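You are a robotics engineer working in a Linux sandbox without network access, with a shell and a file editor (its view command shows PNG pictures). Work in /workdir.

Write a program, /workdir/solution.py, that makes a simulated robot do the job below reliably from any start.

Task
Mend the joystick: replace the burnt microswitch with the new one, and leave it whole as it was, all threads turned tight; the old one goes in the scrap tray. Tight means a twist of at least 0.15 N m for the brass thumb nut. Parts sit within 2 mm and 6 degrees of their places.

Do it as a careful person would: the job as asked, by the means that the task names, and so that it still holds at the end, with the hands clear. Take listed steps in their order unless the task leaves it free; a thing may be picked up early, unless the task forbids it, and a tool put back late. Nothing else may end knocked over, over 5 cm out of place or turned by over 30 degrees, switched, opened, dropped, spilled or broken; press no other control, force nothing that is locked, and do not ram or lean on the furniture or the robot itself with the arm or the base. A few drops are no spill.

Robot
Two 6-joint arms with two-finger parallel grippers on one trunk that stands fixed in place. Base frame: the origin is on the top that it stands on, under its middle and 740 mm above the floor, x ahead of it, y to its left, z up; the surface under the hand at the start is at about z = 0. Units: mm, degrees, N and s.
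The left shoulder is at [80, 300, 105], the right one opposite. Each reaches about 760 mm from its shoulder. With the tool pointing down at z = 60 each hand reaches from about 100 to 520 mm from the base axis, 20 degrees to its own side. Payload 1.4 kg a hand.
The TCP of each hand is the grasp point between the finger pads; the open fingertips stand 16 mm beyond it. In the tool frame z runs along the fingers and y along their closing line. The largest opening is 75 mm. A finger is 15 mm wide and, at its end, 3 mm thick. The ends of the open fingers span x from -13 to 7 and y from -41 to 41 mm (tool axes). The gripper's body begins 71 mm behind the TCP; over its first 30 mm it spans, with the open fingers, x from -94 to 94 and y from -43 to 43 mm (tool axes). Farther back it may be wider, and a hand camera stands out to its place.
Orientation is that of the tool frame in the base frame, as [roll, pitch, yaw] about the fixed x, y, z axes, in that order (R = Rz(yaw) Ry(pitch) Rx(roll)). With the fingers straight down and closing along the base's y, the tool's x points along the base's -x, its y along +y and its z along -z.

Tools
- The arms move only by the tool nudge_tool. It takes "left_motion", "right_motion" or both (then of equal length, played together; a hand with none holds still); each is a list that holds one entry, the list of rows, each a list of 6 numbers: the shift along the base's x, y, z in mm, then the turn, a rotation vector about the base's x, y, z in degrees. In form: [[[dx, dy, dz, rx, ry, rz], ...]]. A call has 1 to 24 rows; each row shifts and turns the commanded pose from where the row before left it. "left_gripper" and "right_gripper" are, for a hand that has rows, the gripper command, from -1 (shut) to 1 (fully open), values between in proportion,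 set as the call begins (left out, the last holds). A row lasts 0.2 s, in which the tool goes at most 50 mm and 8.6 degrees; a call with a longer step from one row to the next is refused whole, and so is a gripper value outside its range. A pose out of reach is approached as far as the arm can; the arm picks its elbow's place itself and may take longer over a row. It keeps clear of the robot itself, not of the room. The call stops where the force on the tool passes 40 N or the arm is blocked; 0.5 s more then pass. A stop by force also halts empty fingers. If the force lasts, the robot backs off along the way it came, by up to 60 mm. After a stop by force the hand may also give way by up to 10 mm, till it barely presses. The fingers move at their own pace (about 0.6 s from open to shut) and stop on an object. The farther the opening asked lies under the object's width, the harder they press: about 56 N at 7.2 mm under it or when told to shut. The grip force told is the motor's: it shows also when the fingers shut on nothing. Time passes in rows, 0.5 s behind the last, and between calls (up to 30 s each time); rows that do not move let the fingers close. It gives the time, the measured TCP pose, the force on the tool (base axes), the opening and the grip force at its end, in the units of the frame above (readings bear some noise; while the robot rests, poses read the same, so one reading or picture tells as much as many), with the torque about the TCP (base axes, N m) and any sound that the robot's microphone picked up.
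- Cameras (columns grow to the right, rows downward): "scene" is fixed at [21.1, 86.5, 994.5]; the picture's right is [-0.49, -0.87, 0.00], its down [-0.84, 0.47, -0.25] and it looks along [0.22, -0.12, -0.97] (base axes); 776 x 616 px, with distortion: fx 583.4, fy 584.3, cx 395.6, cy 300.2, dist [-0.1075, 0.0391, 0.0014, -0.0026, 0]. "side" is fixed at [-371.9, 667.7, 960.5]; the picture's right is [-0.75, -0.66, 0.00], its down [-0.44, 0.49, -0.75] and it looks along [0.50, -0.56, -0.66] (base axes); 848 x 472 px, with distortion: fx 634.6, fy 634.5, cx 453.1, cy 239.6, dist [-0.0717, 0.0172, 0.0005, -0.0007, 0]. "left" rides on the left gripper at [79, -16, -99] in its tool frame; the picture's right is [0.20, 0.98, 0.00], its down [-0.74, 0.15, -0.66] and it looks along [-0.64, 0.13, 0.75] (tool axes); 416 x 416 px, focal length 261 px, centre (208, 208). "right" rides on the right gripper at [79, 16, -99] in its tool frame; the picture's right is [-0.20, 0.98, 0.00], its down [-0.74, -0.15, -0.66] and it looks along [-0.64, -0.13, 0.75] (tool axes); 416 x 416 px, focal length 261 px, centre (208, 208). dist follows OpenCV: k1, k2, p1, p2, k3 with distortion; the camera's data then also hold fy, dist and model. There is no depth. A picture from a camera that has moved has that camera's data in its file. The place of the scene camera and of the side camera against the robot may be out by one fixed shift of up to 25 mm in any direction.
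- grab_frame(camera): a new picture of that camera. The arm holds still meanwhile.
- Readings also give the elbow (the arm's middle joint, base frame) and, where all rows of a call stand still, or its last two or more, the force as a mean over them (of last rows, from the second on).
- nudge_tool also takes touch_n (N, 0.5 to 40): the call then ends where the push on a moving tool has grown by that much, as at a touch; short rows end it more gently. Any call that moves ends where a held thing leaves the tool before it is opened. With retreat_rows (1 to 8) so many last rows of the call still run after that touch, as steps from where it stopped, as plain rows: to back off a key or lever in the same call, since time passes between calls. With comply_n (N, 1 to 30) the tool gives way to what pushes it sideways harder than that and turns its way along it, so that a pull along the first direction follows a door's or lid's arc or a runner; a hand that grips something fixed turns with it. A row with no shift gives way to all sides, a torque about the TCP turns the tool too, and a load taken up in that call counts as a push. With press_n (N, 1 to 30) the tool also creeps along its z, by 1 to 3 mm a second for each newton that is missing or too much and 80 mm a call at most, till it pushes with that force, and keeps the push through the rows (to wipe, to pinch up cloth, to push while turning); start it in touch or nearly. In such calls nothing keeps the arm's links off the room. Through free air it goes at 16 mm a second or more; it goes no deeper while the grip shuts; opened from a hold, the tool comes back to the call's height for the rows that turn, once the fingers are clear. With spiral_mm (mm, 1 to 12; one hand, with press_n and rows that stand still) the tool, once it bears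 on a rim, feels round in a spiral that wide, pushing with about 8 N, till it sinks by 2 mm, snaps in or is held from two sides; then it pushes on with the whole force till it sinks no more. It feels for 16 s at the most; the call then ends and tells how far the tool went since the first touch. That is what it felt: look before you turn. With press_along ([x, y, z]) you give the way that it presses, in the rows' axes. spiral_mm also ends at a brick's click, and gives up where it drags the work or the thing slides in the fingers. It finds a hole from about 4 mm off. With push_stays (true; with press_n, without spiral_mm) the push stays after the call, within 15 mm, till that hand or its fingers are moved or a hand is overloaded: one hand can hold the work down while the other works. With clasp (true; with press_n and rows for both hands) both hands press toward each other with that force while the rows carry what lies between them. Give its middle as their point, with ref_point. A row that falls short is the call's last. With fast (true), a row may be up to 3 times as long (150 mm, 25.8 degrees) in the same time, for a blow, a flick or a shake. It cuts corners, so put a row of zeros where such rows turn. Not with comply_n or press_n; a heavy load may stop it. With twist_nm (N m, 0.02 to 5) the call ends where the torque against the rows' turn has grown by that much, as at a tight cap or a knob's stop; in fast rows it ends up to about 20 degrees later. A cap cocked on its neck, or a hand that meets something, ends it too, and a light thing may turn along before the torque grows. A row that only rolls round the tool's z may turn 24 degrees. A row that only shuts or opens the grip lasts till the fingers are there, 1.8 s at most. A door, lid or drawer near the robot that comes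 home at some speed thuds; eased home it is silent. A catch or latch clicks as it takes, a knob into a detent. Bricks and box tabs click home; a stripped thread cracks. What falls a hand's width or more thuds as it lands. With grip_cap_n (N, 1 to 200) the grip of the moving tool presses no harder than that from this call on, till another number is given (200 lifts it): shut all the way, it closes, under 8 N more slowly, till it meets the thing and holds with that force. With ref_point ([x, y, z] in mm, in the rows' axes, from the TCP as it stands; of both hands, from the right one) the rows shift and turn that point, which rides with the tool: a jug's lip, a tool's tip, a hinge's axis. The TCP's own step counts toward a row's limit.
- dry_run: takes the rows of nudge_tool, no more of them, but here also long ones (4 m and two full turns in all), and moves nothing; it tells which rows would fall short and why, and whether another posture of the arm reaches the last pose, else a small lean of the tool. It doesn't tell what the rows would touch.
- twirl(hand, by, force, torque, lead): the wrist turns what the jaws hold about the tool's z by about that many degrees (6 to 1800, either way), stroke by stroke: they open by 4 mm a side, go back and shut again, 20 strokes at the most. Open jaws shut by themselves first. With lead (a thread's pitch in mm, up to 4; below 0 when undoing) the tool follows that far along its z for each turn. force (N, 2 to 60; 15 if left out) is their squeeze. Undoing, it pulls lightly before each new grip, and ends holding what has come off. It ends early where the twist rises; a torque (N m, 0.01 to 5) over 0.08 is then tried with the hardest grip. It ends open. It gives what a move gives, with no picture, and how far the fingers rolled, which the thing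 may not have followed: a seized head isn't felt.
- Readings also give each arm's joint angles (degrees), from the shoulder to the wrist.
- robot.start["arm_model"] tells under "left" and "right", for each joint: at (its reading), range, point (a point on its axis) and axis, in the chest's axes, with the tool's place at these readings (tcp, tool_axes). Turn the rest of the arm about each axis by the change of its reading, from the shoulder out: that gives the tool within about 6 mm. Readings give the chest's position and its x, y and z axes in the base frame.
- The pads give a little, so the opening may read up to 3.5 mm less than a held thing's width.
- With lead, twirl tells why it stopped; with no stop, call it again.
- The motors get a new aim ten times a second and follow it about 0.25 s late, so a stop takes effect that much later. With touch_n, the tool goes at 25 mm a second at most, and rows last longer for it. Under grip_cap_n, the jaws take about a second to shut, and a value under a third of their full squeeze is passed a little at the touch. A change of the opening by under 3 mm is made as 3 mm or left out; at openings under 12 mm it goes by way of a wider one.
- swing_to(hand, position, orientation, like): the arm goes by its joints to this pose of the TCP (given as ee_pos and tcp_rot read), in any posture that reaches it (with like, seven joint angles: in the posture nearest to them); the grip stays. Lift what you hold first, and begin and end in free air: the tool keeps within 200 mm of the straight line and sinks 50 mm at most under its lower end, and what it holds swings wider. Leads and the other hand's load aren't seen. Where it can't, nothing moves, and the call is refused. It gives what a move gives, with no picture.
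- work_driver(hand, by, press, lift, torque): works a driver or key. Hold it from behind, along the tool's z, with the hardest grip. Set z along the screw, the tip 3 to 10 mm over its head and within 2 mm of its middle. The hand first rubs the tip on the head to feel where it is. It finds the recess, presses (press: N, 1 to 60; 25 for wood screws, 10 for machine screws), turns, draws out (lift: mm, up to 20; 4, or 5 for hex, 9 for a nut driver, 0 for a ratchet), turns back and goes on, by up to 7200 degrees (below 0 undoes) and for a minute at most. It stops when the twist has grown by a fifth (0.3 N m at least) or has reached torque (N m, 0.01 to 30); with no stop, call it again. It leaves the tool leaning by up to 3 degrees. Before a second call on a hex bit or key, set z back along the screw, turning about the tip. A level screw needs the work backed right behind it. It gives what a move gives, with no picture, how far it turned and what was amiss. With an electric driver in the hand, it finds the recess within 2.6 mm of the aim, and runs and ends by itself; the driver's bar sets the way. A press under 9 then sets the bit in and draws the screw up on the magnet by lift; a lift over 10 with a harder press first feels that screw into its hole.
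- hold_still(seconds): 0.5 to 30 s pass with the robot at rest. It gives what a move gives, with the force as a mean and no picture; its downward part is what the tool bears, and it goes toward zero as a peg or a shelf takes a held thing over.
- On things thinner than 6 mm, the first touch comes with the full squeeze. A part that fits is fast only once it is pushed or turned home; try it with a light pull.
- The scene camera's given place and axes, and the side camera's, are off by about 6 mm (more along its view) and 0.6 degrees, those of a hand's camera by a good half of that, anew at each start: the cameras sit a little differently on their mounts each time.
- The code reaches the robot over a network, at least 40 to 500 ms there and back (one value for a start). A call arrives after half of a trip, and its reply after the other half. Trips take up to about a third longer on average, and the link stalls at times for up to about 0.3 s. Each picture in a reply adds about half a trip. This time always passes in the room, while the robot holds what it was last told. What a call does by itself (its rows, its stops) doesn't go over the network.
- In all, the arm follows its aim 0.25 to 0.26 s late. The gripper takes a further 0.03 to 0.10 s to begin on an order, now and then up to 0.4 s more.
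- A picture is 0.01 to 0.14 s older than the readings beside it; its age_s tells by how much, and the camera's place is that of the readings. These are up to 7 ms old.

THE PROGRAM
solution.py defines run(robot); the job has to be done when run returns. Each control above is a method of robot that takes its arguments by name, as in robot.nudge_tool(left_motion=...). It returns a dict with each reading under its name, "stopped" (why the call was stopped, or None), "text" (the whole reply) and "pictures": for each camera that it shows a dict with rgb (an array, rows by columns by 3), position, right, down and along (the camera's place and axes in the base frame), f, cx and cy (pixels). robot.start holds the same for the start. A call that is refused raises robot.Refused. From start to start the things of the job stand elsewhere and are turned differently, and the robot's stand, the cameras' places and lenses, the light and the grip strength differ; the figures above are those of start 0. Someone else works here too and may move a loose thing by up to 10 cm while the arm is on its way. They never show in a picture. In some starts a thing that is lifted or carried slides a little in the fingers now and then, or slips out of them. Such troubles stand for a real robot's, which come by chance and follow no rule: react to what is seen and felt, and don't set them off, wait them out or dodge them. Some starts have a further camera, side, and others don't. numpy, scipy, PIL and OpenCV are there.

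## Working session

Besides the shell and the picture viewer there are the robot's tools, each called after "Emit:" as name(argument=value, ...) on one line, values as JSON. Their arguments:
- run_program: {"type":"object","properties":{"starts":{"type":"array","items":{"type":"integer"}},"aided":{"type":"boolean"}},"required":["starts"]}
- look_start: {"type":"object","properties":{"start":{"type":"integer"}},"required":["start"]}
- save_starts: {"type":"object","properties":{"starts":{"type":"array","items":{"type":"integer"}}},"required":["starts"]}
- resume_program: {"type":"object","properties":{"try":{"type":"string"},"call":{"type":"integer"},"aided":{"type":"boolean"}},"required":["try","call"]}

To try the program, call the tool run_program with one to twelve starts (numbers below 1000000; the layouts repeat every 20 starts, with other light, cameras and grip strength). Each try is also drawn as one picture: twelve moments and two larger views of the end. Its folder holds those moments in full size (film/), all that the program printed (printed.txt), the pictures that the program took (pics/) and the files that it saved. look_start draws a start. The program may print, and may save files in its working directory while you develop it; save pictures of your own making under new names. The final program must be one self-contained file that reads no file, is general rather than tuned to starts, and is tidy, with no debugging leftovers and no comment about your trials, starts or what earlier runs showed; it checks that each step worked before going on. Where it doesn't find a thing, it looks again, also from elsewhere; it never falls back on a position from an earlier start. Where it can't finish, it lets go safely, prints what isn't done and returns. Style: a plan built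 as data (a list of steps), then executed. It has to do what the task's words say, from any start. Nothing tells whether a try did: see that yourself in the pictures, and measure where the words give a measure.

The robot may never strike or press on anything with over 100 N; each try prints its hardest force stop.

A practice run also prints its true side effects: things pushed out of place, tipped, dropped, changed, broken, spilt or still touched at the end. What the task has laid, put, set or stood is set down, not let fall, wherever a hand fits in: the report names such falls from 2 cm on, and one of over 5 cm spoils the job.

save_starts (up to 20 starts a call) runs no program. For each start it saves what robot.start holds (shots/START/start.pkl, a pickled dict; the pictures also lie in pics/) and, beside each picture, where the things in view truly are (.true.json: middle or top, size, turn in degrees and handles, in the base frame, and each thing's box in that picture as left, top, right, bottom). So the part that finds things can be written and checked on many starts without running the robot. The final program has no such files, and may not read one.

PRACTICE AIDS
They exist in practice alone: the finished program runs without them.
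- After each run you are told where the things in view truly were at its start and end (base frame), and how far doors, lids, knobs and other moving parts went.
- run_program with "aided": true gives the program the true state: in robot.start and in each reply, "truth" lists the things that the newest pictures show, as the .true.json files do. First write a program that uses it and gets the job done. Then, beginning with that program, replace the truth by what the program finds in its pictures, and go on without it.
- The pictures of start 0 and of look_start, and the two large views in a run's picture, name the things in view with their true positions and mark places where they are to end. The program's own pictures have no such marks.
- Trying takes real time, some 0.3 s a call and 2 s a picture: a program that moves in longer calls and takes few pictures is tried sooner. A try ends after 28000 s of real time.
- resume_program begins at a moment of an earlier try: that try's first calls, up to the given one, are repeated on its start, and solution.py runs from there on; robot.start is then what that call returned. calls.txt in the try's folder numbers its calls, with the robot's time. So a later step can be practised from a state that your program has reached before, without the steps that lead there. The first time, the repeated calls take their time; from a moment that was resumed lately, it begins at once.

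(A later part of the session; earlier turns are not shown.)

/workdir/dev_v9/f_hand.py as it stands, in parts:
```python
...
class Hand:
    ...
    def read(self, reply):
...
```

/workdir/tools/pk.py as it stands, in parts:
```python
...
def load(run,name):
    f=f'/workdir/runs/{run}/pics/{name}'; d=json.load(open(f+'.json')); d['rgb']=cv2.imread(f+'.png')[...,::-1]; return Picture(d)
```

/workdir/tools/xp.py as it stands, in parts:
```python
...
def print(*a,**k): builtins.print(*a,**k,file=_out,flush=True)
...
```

```bash
cd /workdir; cat dev/f_hand.py; cat tools/pm.py; cat tools/xp.py
```

```text
# ---------------------------------------------------------------- one arm with its gripper and camera

FRICTION_LAG = np.array([0.2, 0.45, 0.42, 0.23, 0.2, 0.32])   # degrees that a joint trails its command
GEAR_PLAY = np.array([0.14, 0.03, 0.03, 0.03, 0.03, 0.03])   # degrees that a link trails its motor

# What the readings miss: joint offsets, the arm's stand, the tool's seat, gear play and a remainder of the place.
ERROR_MEAN = np.r_[0, 0.4, 0, 0.6, 0, 0, 2.5, 0, 0, 0, -0.35, 0, 0, 0, -1.5, 0, 0, 0, -GEAR_PLAY, np.zeros(6)]
ERROR_SPREAD = np.r_[0.5, 0.8, 0.8, 2.4, 1.8, 2.6, 3.5, 3.5, 1.5, 0.4, 0.4, 0.5, 1, 1, 1, 0.4, 0.4, 0.4,
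                     0.05, 0.03, 0.03, 0.03, 0.03, 0.03, 0.7, 0.7, 0.7, 0.25, 0.25, 0.25]
REMAINDER = slice(24, 30)
ALLOWANCE = np.array([4, 4, 4, 1, 1, 1])


class Trouble(Exception):
    """A step did not go as it should."""


class Missing(Trouble):
    """A thing was looked for from everywhere, in vain."""


class Belief:
    """How far the arms' errors and the things' poses may be off, as one covariance."""

    def __init__(self):
        self.doubt, self.members = np.zeros((0, 0)), []

    def enrol(self, member, doubt):
        self.members.append(member)
        self.doubt = block_diag(self.doubt, doubt)
        return np.arange(len(self.doubt) - len(doubt), len(self.doubt))

    def loosen(self, span, spread, kept=1.0):
        self.doubt[span] *= kept
        self.doubt[:, span] *= kept
        self.doubt[span, span] += np.square(spread)


def carry(frame, point):
    """Takes a shift and turn in a frame's own axes to the shift and turn of a point in the outer axes."""
    R = frame[:3, :3]
    return np.block([[R, np.radians(np.cross(R.T, point - frame[:3, 3]).T)], [np.zeros((3, 3)), R]])


def tool_at(p, yaw, lean=0.0):
    """The tool with its fingers down and its camera looking toward yaw; lean swings the fingers that way."""
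    return pose(p, (0, 0, yaw)) @ pose(turn=(0, 180 - lean, 0))


def heading(T):
    """The way that the tool's camera looks, seen from above."""
    return np.degrees(np.arctan2(T[..., 1, 1], T[..., 0, 1])) - 90


def eased(count):
    """Shares of a way for that many rows, with a soft start and end."""
    shares = np.linspace(0, 1, count + 1)[1:]
    return 0.5 * shares + 0.25 * (1 - np.cos(np.pi * shares))


def between(A, B, share):
    return moved(A, gap(B, A) * share)


class Hand:
    """Moves by true poses of the tool: it learns from pictures how far the readings are off."""

    def __init__(self, robot, name, belief):
        self.robot, self.name, self.belief = robot, name, belief
        self.side = 1 if name == "left" else -1
        self.chain = Chain(robot.start, name)
        self.q = np.array(robot.start[name + "_joint angles"])[JOINTS]
        spread = np.diag(ERROR_SPREAD)   # the tool's place is read far better than its joints' offsets alone would leave it
        spread[6:8, :6] = -self.chain.jacobian(self.q)[1][:2] * ERROR_SPREAD[:6]
        self.error, self.span = ERROR_MEAN.copy(), belief.enrol(self, spread @ spread.T)
        self.lag = np.c_[np.zeros(6), FRICTION_LAG]
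        self.lag_doubt = np.array([np.diag([0.3, 0.15]) ** 2] * 6)
        self.play, self.allowance = np.zeros(6), np.zeros(6)
        self.read(robot.start)
        self.lose_command()
        self.mount, self.mount_weight = nominal_mount(name), 0.0
        self.held = None

    # --- readings

    def read(self, reply):
        T = pose(reply[self.name + "_ee_pos"])
        T[:3, :3] = Rotation.from_euler("xyz", reply[self.name + "_tcp_rot"], degrees=True).as_matrix()
        q = self.chain.inverse(T, np.array(reply[self.name + "_joint angles"])[JOINTS])
        self.play = np.clip(self.play + (q - self.q) / GEAR_PLAY, -1, 1)
        kept = np.exp(-norm(q - self.q) / 40)
        self.error[REMAINDER] *= kept
        self.belief.loosen(self.span[REMAINDER], ERROR_SPREAD[REMAINDER] * np.sqrt(1 - kept ** 2), kept)
        self.q, self.reply = q, reply
        self.width = reply[self.name + "_grip_width"]
        self.force = np.array(reply[self.name + "_contact_force"])
        self.squeeze = reply[self.name + "_gripper_force"]
        self.twist = reply[self.name + "_ft_torque"][2]

    def adjust(self, step):
        self.error += step

    def lose_command(self, way=0):
        """After a row that falls short, the command is only known to be near the arm, or ahead the way it went."""
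        self.command = self.chain.forward(self.q + way * self.lag[:, 1])
        self.lag[:, 0] = 0
        self.lag_doubt[:, 0, 1] = self.lag_doubt[:, 1, 0] = 0
        self.lag_doubt[:, 0, 0] = 1.0

    def true_pose(self, q=None, play=None):
        q, play = self.q if q is None else q, self.play if play is None else play
        joints, stand, seat, plays, remainder = self.error.reshape(5, 6)
        foot = pose(self.chain.points[0])
        T = self.chain.forward(q + joints + plays * play) @ pose(seat[:3], seat[3:])
        return moved(moved(foot, stand) @ inv(foot) @ T, remainder)

    def error_rates(self):
        T, J = self.chain.jacobian(self.q)
        return np.hstack([J, carry(pose(self.chain.points[0]), T[:3, 3]), carry(T, T[:3, 3]), J * self.play, np.eye(6)])

    def bearing(self, point):
        x, y = point[:2] - self.chain.points[0, :2]
        return np.degrees(np.arctan2(y, x))

    def distance(self, point):
        return norm(point[:2] - self.chain.points[0, :2])

    def body_room(self, q):
        """How far the hand surely stays from where the robot would stop it, at these joint readings."""
        mirror, (tool, joints, _) = np.array([1, self.side, 1]), self.chain.frames(q)
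        balls = apply(tool, HAND_BALLS[:, :3] * mirror) * mirror
        offsets, along = balls[:, None] - BODY_RODS[:, :3], BODY_RODS[:, 3:6] - BODY_RODS[:, :3]
        shares = np.clip(np.sum(offsets * along, axis=2) / np.sum(along ** 2, axis=1), 0, 1)
        return min(np.min(norm(offsets - shares[..., None] * along, axis=2) - HAND_BALLS[:, 3:] - BODY_RODS[:, 6]) - 10,
                   norm(joints[3:5] * mirror - OTHER_ELBOW, axis=1).min() - ELBOW_ROOM)

    def joints_for(self, T, q=None, play=None, give=0.2, margin=1.2):
        """Readings of the joints that put the tool truly at a pose, its axes within give degrees; else None."""
        if q is None:
            bearing, senses = self.bearing(T[:3, 3]), np.sign(self.chain.axes[:, 2])
            q = [senses[0] * bearing, 20, 85, 60, 90, senses[5] * wrap(heading(T) - bearing)]
        low, high = (self.chain.range + [margin, -margin]).T
        q, weights = np.clip(q, low, high), np.array([1, 1, 1, 0.1, 0.1, 0.1])
        for _ in range(25):
            miss = gap(T, self.true_pose(q, play))
            J = self.chain.jacobian(q)[1] * weights[:, None]
            for _ in range(3):
                step = np.linalg.solve(J.T @ J + 1e-5 * np.eye(6), J.T @ (miss * weights))
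                blocked = ((q <= low) & (step < 0)) | ((q >= high) & (step > 0))
                if not blocked.any():
                    break
                J[:, blocked] = 0
            if np.abs(step).max() < 0.003:
                break
            q = np.clip(q + step * min(1.0, 25 / np.abs(step).max()), low, high)
        return q if norm(miss[:3]) < 0.3 and norm(miss[3:]) < give else None

    def joints_along(self, poses):
        """Joint readings for one pose after another, with the gears' play taken up."""
        path, q, play = [], self.q, self.play
        for T in poses:
            aim = self.joints_for(T, q, play, give=16)
            if aim is None:
                raise Trouble(f"the {self.name} arm does not reach")
            slid = np.clip(play + (aim - q) / GEAR_PLAY, -1, 1)
            q, play = aim - self.error[18:24] * (slid - play), slid
            path.append(q)
        return path

    # --- moving

    def send(self, commands, opening=None, **options):
        """Play commanded poses as rows. Tells whether all were played."""
        rows = [gap(B, A).tolist() for A, B in zip([self.command, *commands], commands)]
        if opening is not None:
            options[self.name + "_gripper"] = float(np.clip(opening / 37.5 - 1, -1, 1))
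        self.read(self.robot.nudge_tool(**{self.name + "_motion": [rows]}, **options))
        self.command = commands[-1]
        cut_short = self.reply["stopped"] or any("out of reach" in key for key in self.reply)
        if cut_short:
            self.lose_command()
        if self.held and self.squeeze < 2.5:
            part = self.held
            part.lose()
            raise Trouble(f"the {part.name} slipped out of the fingers")
        return not cut_short

    def follow(self, path, free=True, steady=False, wait=0, **options):
        """Go through joint readings, a row each, with each joint's command led by its friction.

        A free move touches nothing, so it shows that friction. A steady one keeps the leads as they are.
        """
        lead, last, way = self.chain.inverse(self.command, self.q) - self.q, self.q.copy(), np.zeros(6)
        longest = 3 if options.get("fast") else 1
        commands = [self.command] * wait
        for q in path:
            going = np.abs(q - last) > 0.04
            way[going], last[going] = np.sign(q - last)[going], q[going]
            lead = lead if steady else np.where(way != 0, self.lag[:, 0] + way * self.lag[:, 1], lead)
            command = self.chain.forward(np.clip(last + lead, *(self.chain.range + [0.3, -0.3]).T))
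            before = commands[-1] if commands else self.command
            step = gap(command, before)
            parts = int(max(norm(step[:3]) / 49, norm(step[3:]) / 8.5) / longest) + 1
            commands += [between(before, command, (k + 1) / parts) for k in range(parts)]
        start = self.q
        for k in range(0, len(commands), 24):
            if not self.send(commands[k:k + 24], **options):
                return False
        if free:
            self.learn_lag(last + lead - self.q, way, norm(self.q - start))
        return True

    def learn_lag(self, seen, way, travel):
        if np.abs((seen - self.lag[:, 0] - way * self.lag[:, 1]) * way).max() > 1.0:
            if norm(self.force) < 4:
                self.lose_command(way)
            return
        self.lag_doubt += np.diag([0.02 ** 2 + (0.004 * travel) ** 2, 0.025 ** 2 + (0.001 * travel) ** 2])
        for k in np.flatnonzero(way):
            h = np.array([1, way[k]])
            gain = self.lag_doubt[k] @ h / (h @ self.lag_doubt[k] @ h + 0.08 ** 2)
            self.lag[k] += gain * (seen[k] - h @ self.lag[k])
            self.lag_doubt[k] -= np.outer(gain, h @ self.lag_doubt[k])
        self.lag[:, 1] = np.clip(self.lag[:, 1], 0.3 * FRICTION_LAG, 2.5 * FRICTION_LAG)

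    def line(self, T, pace=20.0, **options):
        """Go straight to a true pose, at about pace mm a row."""
        here = self.true_pose()
        step = gap(T, here)
        count = int(np.ceil(1.3 * max(norm(step[:3]) / pace, norm(step[3:]) / 6) + 0.7))
        return self.follow(self.joints_along([between(here, T, share) for share in eased(count)]), **options)

    def sweep(self, way, **options):
        """Go through joint readings without a halt."""
        way, self.allowance = np.array([self.q, *way]), np.zeros(6)
        lengths = [0.0]
        for a, b in zip(way, way[1:]):
            step = gap(self.chain.forward(a), self.chain.forward(b))
            lengths.append(lengths[-1] + max(norm(step[:3]) / 36, norm(step[3:]) / 6.4, np.abs(a - b).max() / 8, 1e-3))
        reached = eased(int(lengths[-1] * 1.05) + 2) * lengths[-1]
        return self.follow(np.array([np.interp(reached, lengths, column) for column in way.T]).T, **options)

    def come_down(self, T):
        """Go to a true pose from a little above, with every joint under way, so that each time it ends alike.

        It allows for how it missed the last times at this place.
        """
        end = self.joints_along([raised(T, 7), moved(T, self.allowance)])[1]
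        J, back = self.chain.jacobian(end)[1], np.array([0.7, -1.2, -1.2, 0, 0, 1.5])
        back[3:5] = np.clip(-np.linalg.solve(J[:2, 3:5], J[:2, :3] @ back[:3]), -3, 3)
        self.follow([*np.linspace(self.q, end + back, 4)[1:], *(end + back * (1 - s) for s in eased(5))], free=False)
        gain = 0.4 if self.allowance.any() else 0.75
        self.allowance = np.clip(self.allowance + gain * gap(T, self.true_pose()), -ALLOWANCE, ALLOWANCE)

    def jaws(self, opening, **options):
        self.send([self.command], opening, **options)
        return self.width

    # --- seeing

    def look(self):
        """A picture taken with the arm at rest."""
        for _ in range(3):
            picture = Picture(self.robot.grab_frame(camera=self.name)["pictures"][self.name])
            expected = self.chain.forward(self.q) @ nominal_mount(self.name)
            if norm(gap(picture.read_pose, expected)[:3]) < 2.5:
                break
            self.send([self.command])
        return picture

    def camera(self):
        return self.true_pose() @ self.mount

    def own_parts(self):
        """The fingers and the palm in the camera's frame."""
        return [(shape, inv(self.mount) @ T) for shape, T in [*fingers_at(max(self.width, 0)), (PALM, np.eye(4))]]

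    def find_mount(self, picture):
        """Where the camera sits on the hand, from the fingers' outline."""
        found = fit(picture, fingers_at(self.width), inv(nominal_mount(self.name)), np.diag([3, 3, 3, 0.25, 0.25, 0.25]) ** 2)
        if found.share > 0.3:
            self.mount_weight += found.amount
            self.mount = between(self.mount, inv(found.T), found.amount / self.mount_weight)


# montage of a try's own pictures: pm.py RUN from to [cols] [scale] [x,y,w,h]
import sys,glob,cv2,numpy as np,os,json
d='/workdir/runs/'+sys.argv[1]; a,b=int(sys.argv[2]),int(sys.argv[3]); cols=int(sys.argv[4]) if len(sys.argv)>4 else 4; sc=float(sys.argv[5]) if len(sys.argv)>5 else .8
box=eval(sys.argv[6]) if len(sys.argv)>6 else (0,0,416,416)
fs=[f for f in sorted(glob.glob(d+'/pics/*.png')) if a<=int(os.path.basename(f)[:3])<=b and 'scene' not in f and 'side' not in f]; ims=[]
for f in fs:
    im=cv2.imread(f)[box[1]:box[1]+box[3],box[0]:box[0]+box[2]]; im=cv2.resize((255*(im/255.)**.7).astype(np.uint8),None,fx=sc,fy=sc,interpolation=cv2.INTER_CUBIC); cv2.putText(im,os.path.basename(f)[:5],(4,14),0,.5,(0,0,255),1); ims.append(im)
H,W=ims[0].shape[:2]; c=np.zeros((-(-len(ims)//cols)*H,cols*W,3),np.uint8)
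for k,i in enumerate(ims): c[k//cols*H:k//cols*H+H,k%cols*W:k%cols*W+W]=i
cv2.imwrite('/workdir/out/m.png',c); print(len(ims))
# experiment harness: exec'd by solution.py during development
import glob,sys,pickle,json,time,os,builtins,traceback,copy
exec(open('/workdir/tools/ld.py').read())
_out=open('dev.txt','w'); T0=time.time()
def print(*a,**k): builtins.print(*a,**k,file=_out,flush=True)
class Log:
    def __init__(s,robot): s.r=robot; s.first=s.start=robot.start; s.Refused=robot.Refused; s.log=[]; s.verbose=False
    def __getattr__(s,n):
        if n.startswith('__'): raise AttributeError(n)
        def f(**k):
            if s.log and time.time()>T0+60*globals().get('MINUTES',48): raise TimeoutError('real time is up')
            r=getattr(s.r,n)(**k); s.log.append((n,k,r))
            if len(s.log)==1: globals()['T0']=time.time()
            ex=[l for l in r['text'].split('\n') if not any(l.startswith(p) for p in ['left_','right_','time','chest','taken','left joints','right joints'])]
            if n!='grab_frame' and (r['stopped'] or n!='nudge_tool' or s.verbose or ex): print('   #%d'%len(s.log),n,{a:b for a,b in k.items() if 'motion' not in a},r['stopped'],ex,r.get('time_s'))
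            return r
        return f
    def save(s): pickle.dump((s.start,s.log),open('log.pkl','wb')); pickle.dump(SHOTS,open('shots.pkl','wb'))
def last_truth(L,*names):
    for n,k,r in L.log[::-1]:
        if 'truth' in r: return [(t['name'][:6],t['centre'],t['yaw'],t['tilt']) for t in r['truth'] if 'tilt' in t and any(a in t['name'] for a in names)]
SHOTS=[]; CUR={}
def state(b):
    return copy.deepcopy(dict(hands=[{k:v for k,v in h.__dict__.items() if k not in('chain','robot','held','belief','reply')} for h in b.hands],doubt=b.belief.doubt,
        things=[(t.name,[k for k,v in globals().items() if v is t.kind and k.isupper()],t.place,t.bearer and t.bearer.name,t.lost,t.seat,{k:(v.angle,v.axis) if k=='rest' else v for k,v in t.__dict__.items() if k not in('belief','name','kind','shape','place','bearer','lost','seat','span')}) for t in b.things]))
def restore(b,st):
    for h,d in zip(b.hands,st['hands']): h.__dict__.update(copy.deepcopy(d)); h.held=None
    for k,(name,kind,place,bearer,lost,seat,extra) in enumerate(copy.deepcopy(st['things'])):
        if name.startswith('room') and not isinstance(kind,list) and place is not None: place=place@flat(-248,0)
        kind=globals()[kind[0]] if isinstance(kind,list) else [BOARD,BEYOND][kind[2]>20]
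        if k>=len(b.things): b.add(name,kind)
        t=b.things[k]; t.kind,t.shape,t.place,t.lost,t.seat=kind,kind.shape,place,lost,seat; t.__dict__.update(extra); t.rest=Rest(*t.rest) if isinstance(t.rest,tuple) else Rest(t.rest,int('switch' in name and t.rest!=0))
        t.bearer=next((x for x in b.hands+b.things if x.name==bearer),None)
        if isinstance(t.bearer,Hand): t.bearer.held=t
    b.belief.doubt=st['doubt'].copy()
def keep(b,tag):
    L=b.hands[0].robot; n=len(L.log)+CUR.get('offset',0)
    pickle.dump(dict(state=state(b),start=L.first,call=n),open(f'state_{n}.pkl','wb')); print('KEPT',tag,'call',n)
def resume(L,cls,path):
    st=pickle.load(open(path,'rb')); L.first=L.start=st['start']; CUR['offset']=st['call']; b=CUR['b']=cls(L); restore(b,st['state'])
    for h in b.hands: h.reply=L.r.start
    return b
def wrapm(cls,name,before=None,after=None):
    if not hasattr(cls,name): return
    f=getattr(cls,name)
    def g(self,*a,**k):
        if before: before(self,*a,**k)
        r=f(self,*a,**k)
        if after: after(r,self,*a,**k)
        return r
    setattr(cls,name,g)
def num(h): return '#%d'%len(h.robot.log)
def where():
    return '/'.join(f.name for f in traceback.extract_stack() if f.filename=='/tmp/allsrc.py' and f.name not in('look','match','<genexpr>','watch','run','work','attempt'))
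def _look(r,h):
    if 'b' in CUR: SHOTS.append(dict(tag=where(),n=len(h.robot.log),hand=h.name,state=state(CUR['b'])))
wrapm(Hand,'look',after=_look)
def _match(r,b,h,pic,group,doubt):
    if 'rate' not in where(): print('    fit',num(h),where().split('/')[-1],group[0].name,'%.2f %d'%(r.share,r.amount),r.step if r.good else 'BAD')
wrapm(Bench,'match',after=_match)
wrapm(Finder,'spot',after=lambda r,b,h,p,t,*a: print('    spot',num(h),where().split('/')[-1],h.name,t.name,[('%.2f'%s.agrees,*s.T[:3,3].round().astype(int).tolist(),round(yaw_of(s.T)),'%.2f'%s.found.share,(s.rest.angle,s.rest.axis),'A%d'%tilt_of(s.T) if s.aslant else '') for s in r[:3]]))
def report(h,T,tag): print('   ',tag,num(h),'miss',gap(h.true_pose(),T),'F',h.force,'w',h.width,h.squeeze,'t',h.reply.get('time_s'))
wrapm(Hand,'line',after=lambda r,h,T,*a,**k: report(h,T,where().split('/')[-1] if 'settle' not in where() else 'trim'))
wrapm(Hand,'jaws',after=lambda r,h,o,**k: print('    jaws',num(h),o,h.width,h.squeeze,h.force))
wrapm(Bench,'go',after=lambda r,b,h,T,*a: print('    go',num(h),h.name,T[:3,3].round(),round(heading(T)),'miss',gap(h.true_pose(),T),'t',h.reply.get('time_s')))
wrapm(Mender,'stroke',after=lambda r,b,h,nut,s,e,*a,**k: print('    stroke',num(h),round(s),round(e),a,k,'miss',gap(h.true_pose(),b.on_nut(nut,e)),'F',h.force,'M',h.reply[h.name+'_ft_torque'][2],'w',h.width,h.squeeze,'h %.2f'%(nut.place[2,3]-NUT_SEAT),'t',h.reply.get('time_s')))
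for _n in ("turn_over",'pick','set_down','park','mount','scrap','unscrew','start_nut','screw_on','tighten','identify','close_look'):
    def _b(b,p,*a,_n=_n,**k): print('==',_n,p.name,num(b.hands[0]),*[x.name if isinstance(x,Hand) else (x[:3,3].round(1),round(yaw_of(x))) for x in a if isinstance(x,(Hand,np.ndarray))])
    wrapm(Mender,_n,before=_b)
def place_from_truth(b,n):
    tr=list({(t['name'],t['centre'][2]<50):t for f in glob.glob(f'/workdir/shots/{n%20}/pics/*.true.json') for t in json.load(open(f))['things'] if 'centre' in t}.values())
    c=[t['centre'] for t in tr if t['name']=='dust guard'][0]
    b.joystick.hand_to(None,flat(c[0],c[1],10),(1,1,.1,.1,.1,.5)); b.board.hand_to(None,flat(c[0]+72,c[1])); b.beyond.hand_to(None,b.board.place)
    for t in tr:
        if t['name']=='scrap tray': b.tray.hand_to(None,flat(*t['centre'][:2],10,t['yaw']),(2,2,.1,.1,.1,1))
        if t['name']=='microswitch' and t['centre'][2]<50: b.named('new switch').hand_to(None,flat(*t['centre'][:2],t['centre'][2]-5,t['yaw']),(3,3,.1,.1,.1,2))
    if b.tray.lost: b.tray.hand_to(None,flat(c[0]-8,c[1]-215,10),(2,2,.1,.1,.1,1))
def start_number(): return int(os.getcwd().split('start')[-1])

wrapm(Mender,'__init__',after=lambda r,b,*a: CUR.__setitem__('b',b))
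wrapm(Hand,'come_down',after=lambda r,h,T: report(h,T,'come_down'))
wrapm(Mender,'check_hold',before=lambda b,h,n: 'tighten' in where() and 'stroke' not in where() and print('    twist',num(h),h.twist,h.squeeze,h.width))
wrapm(Mender,'work_down',after=lambda r,b,h,*a: print('    WORK',r,num(h)))
def _sink(r,b,h,T,short): print('    SINK',r,short)
wrapm(Carrier,'sink',after=_sink)
_attempt=attempt
def attempt(m,skill,name,troubles):
    L=m.hands[0].robot; print('STEP',skill,name,num(m.hands[0]),'t',L.log[-1][2].get('time_s') if L.log else 0)
    return _attempt(m,skill,name,troubles)
_run=run
def run(robot):
    L=Log(robot)
    import signal
    def late(*a): raise TimeoutError('real time is up')
    signal.signal(signal.SIGALRM,late); signal.alarm(int(60*globals().get('MINUTES',48))+120+1500*('resumed' in globals()))
    try: _run(L)
    except Exception: print('CRASH',traceback.format_exc()[-1500:])
    finally:
        signal.alarm(0); L.save(); print('END',max(r.get('time_s',0) for n,k,r in L.log),len(L.log),'cpu',time.process_time())
```

```bash
cd /workdir; export OMP_NUM_THREADS=1
python3 - <<'P'
import glob,re,pickle,numpy as np
# twist readings in the logged (harness) tries: free-running strokes against the tightening steps
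for d in ['022_start108','022_start119','021_start101','021_start112']:
    try: start,log=pickle.load(open(f'runs/{d}/log.pkl','rb'))
    except Exception as e: print(d,e); continue
    free=[float(m) for m in re.findall(r' M (-?[\d.]+) ',open(f'runs/{d}/dev.txt').read())]
    hard=[]
    for n,k,r in log:
        if n=='nudge_tool':
            h='left' if 'left_motion' in k else 'right'
            if r[h+'_gripper_force']>38 and 20<r[h+'_grip_width']<25: hard.append((h[0],r[h+'_ft_torque'][2]))
    print(d,'running strokes median |M| %.2f'%np.median(np.abs(free)),'| hardest grip:',' '.join(f'{a}{b:.2f}' for a,b in hard[-18:]))
P
for s in 3001 3003 3006 3007 3009 3010 3014 3015 3016 3017 3018 3019; do ls runs/031_start$s/film | tail -2 | tr '\n' ' '; done; echo; ls runs/031_start3003/pics | tail -6
```

```text
022_start108 running strokes median |M| 0.03 | hardest grip: l0.32 l0.22 l0.38 l0.24 l0.10 l0.00 l0.34 l0.23 l0.53 l0.20 l0.49 l0.32 r0.06 r0.35 r0.30 r0.41 r0.29 r0.21
022_start119 running strokes median |M| 0.03 | hardest grip: r0.47 r0.29 r0.33 r0.41 r0.07 r0.27 r0.32 r0.46 r0.09 r0.49 r0.26 r0.04 r0.30 r0.35 r0.40 r0.18 r0.50 r0.22
021_start101 running strokes median |M| 0.03 | hardest grip: r-0.03 r-0.02 r-0.06 r0.53 r0.62 r0.38 r0.37 r0.47 r0.05 r0.47 r0.34 r0.36 r0.60 r0.31
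021_start112 running strokes median |M| 0.03 | hardest grip: l-0.05 l-0.06 l0.03 l0.35 l0.50 l0.25 l0.40 l0.32 l0.08 l0.34 l0.37 l0.19 l0.44 l0.33 l0.35
10_785s.png 11_887s.png 10_704s.png 11_809s.png 10_766s.png 11_875s.png 10_701s.png 11_758s.png 10_740s.png 11_795s.png 10_815s.png 11_899s.png 10_741s.png 11_814s.png 10_763s.png 11_805s.png 10_747s.png 11_844s.png 10_693s.png 11_786s.png 10_824s.png 11_936s.png 10_689s.png 11_769s.png 
438_right.json
438_right.png
450_left.json
450_left.png
453_right.json
453_right.png
```

```bash
cd /workdir; export OMP_NUM_THREADS=1
python3 - <<'P'
import glob,cv2,numpy as np,os
# the last hand picture of each try (taken in the review step)
ims=[]
for d in sorted(glob.glob('runs/031_*')):
    f=sorted(f for f in glob.glob(d+'/pics/*.png') if 'scene' not in f and 'side' not in f)[-1]
    im=cv2.resize((255*(cv2.imread(f)/255.)**.75).astype(np.uint8),None,fx=.75,fy=.75); cv2.putText(im,d[-4:],(4,16),0,.6,(0,0,255),2); ims.append(im)
cv2.imwrite('out/m.png',np.vstack([np.hstack(ims[k:k+4]) for k in (0,4,8)]))
P
```

```text
(no output)
```

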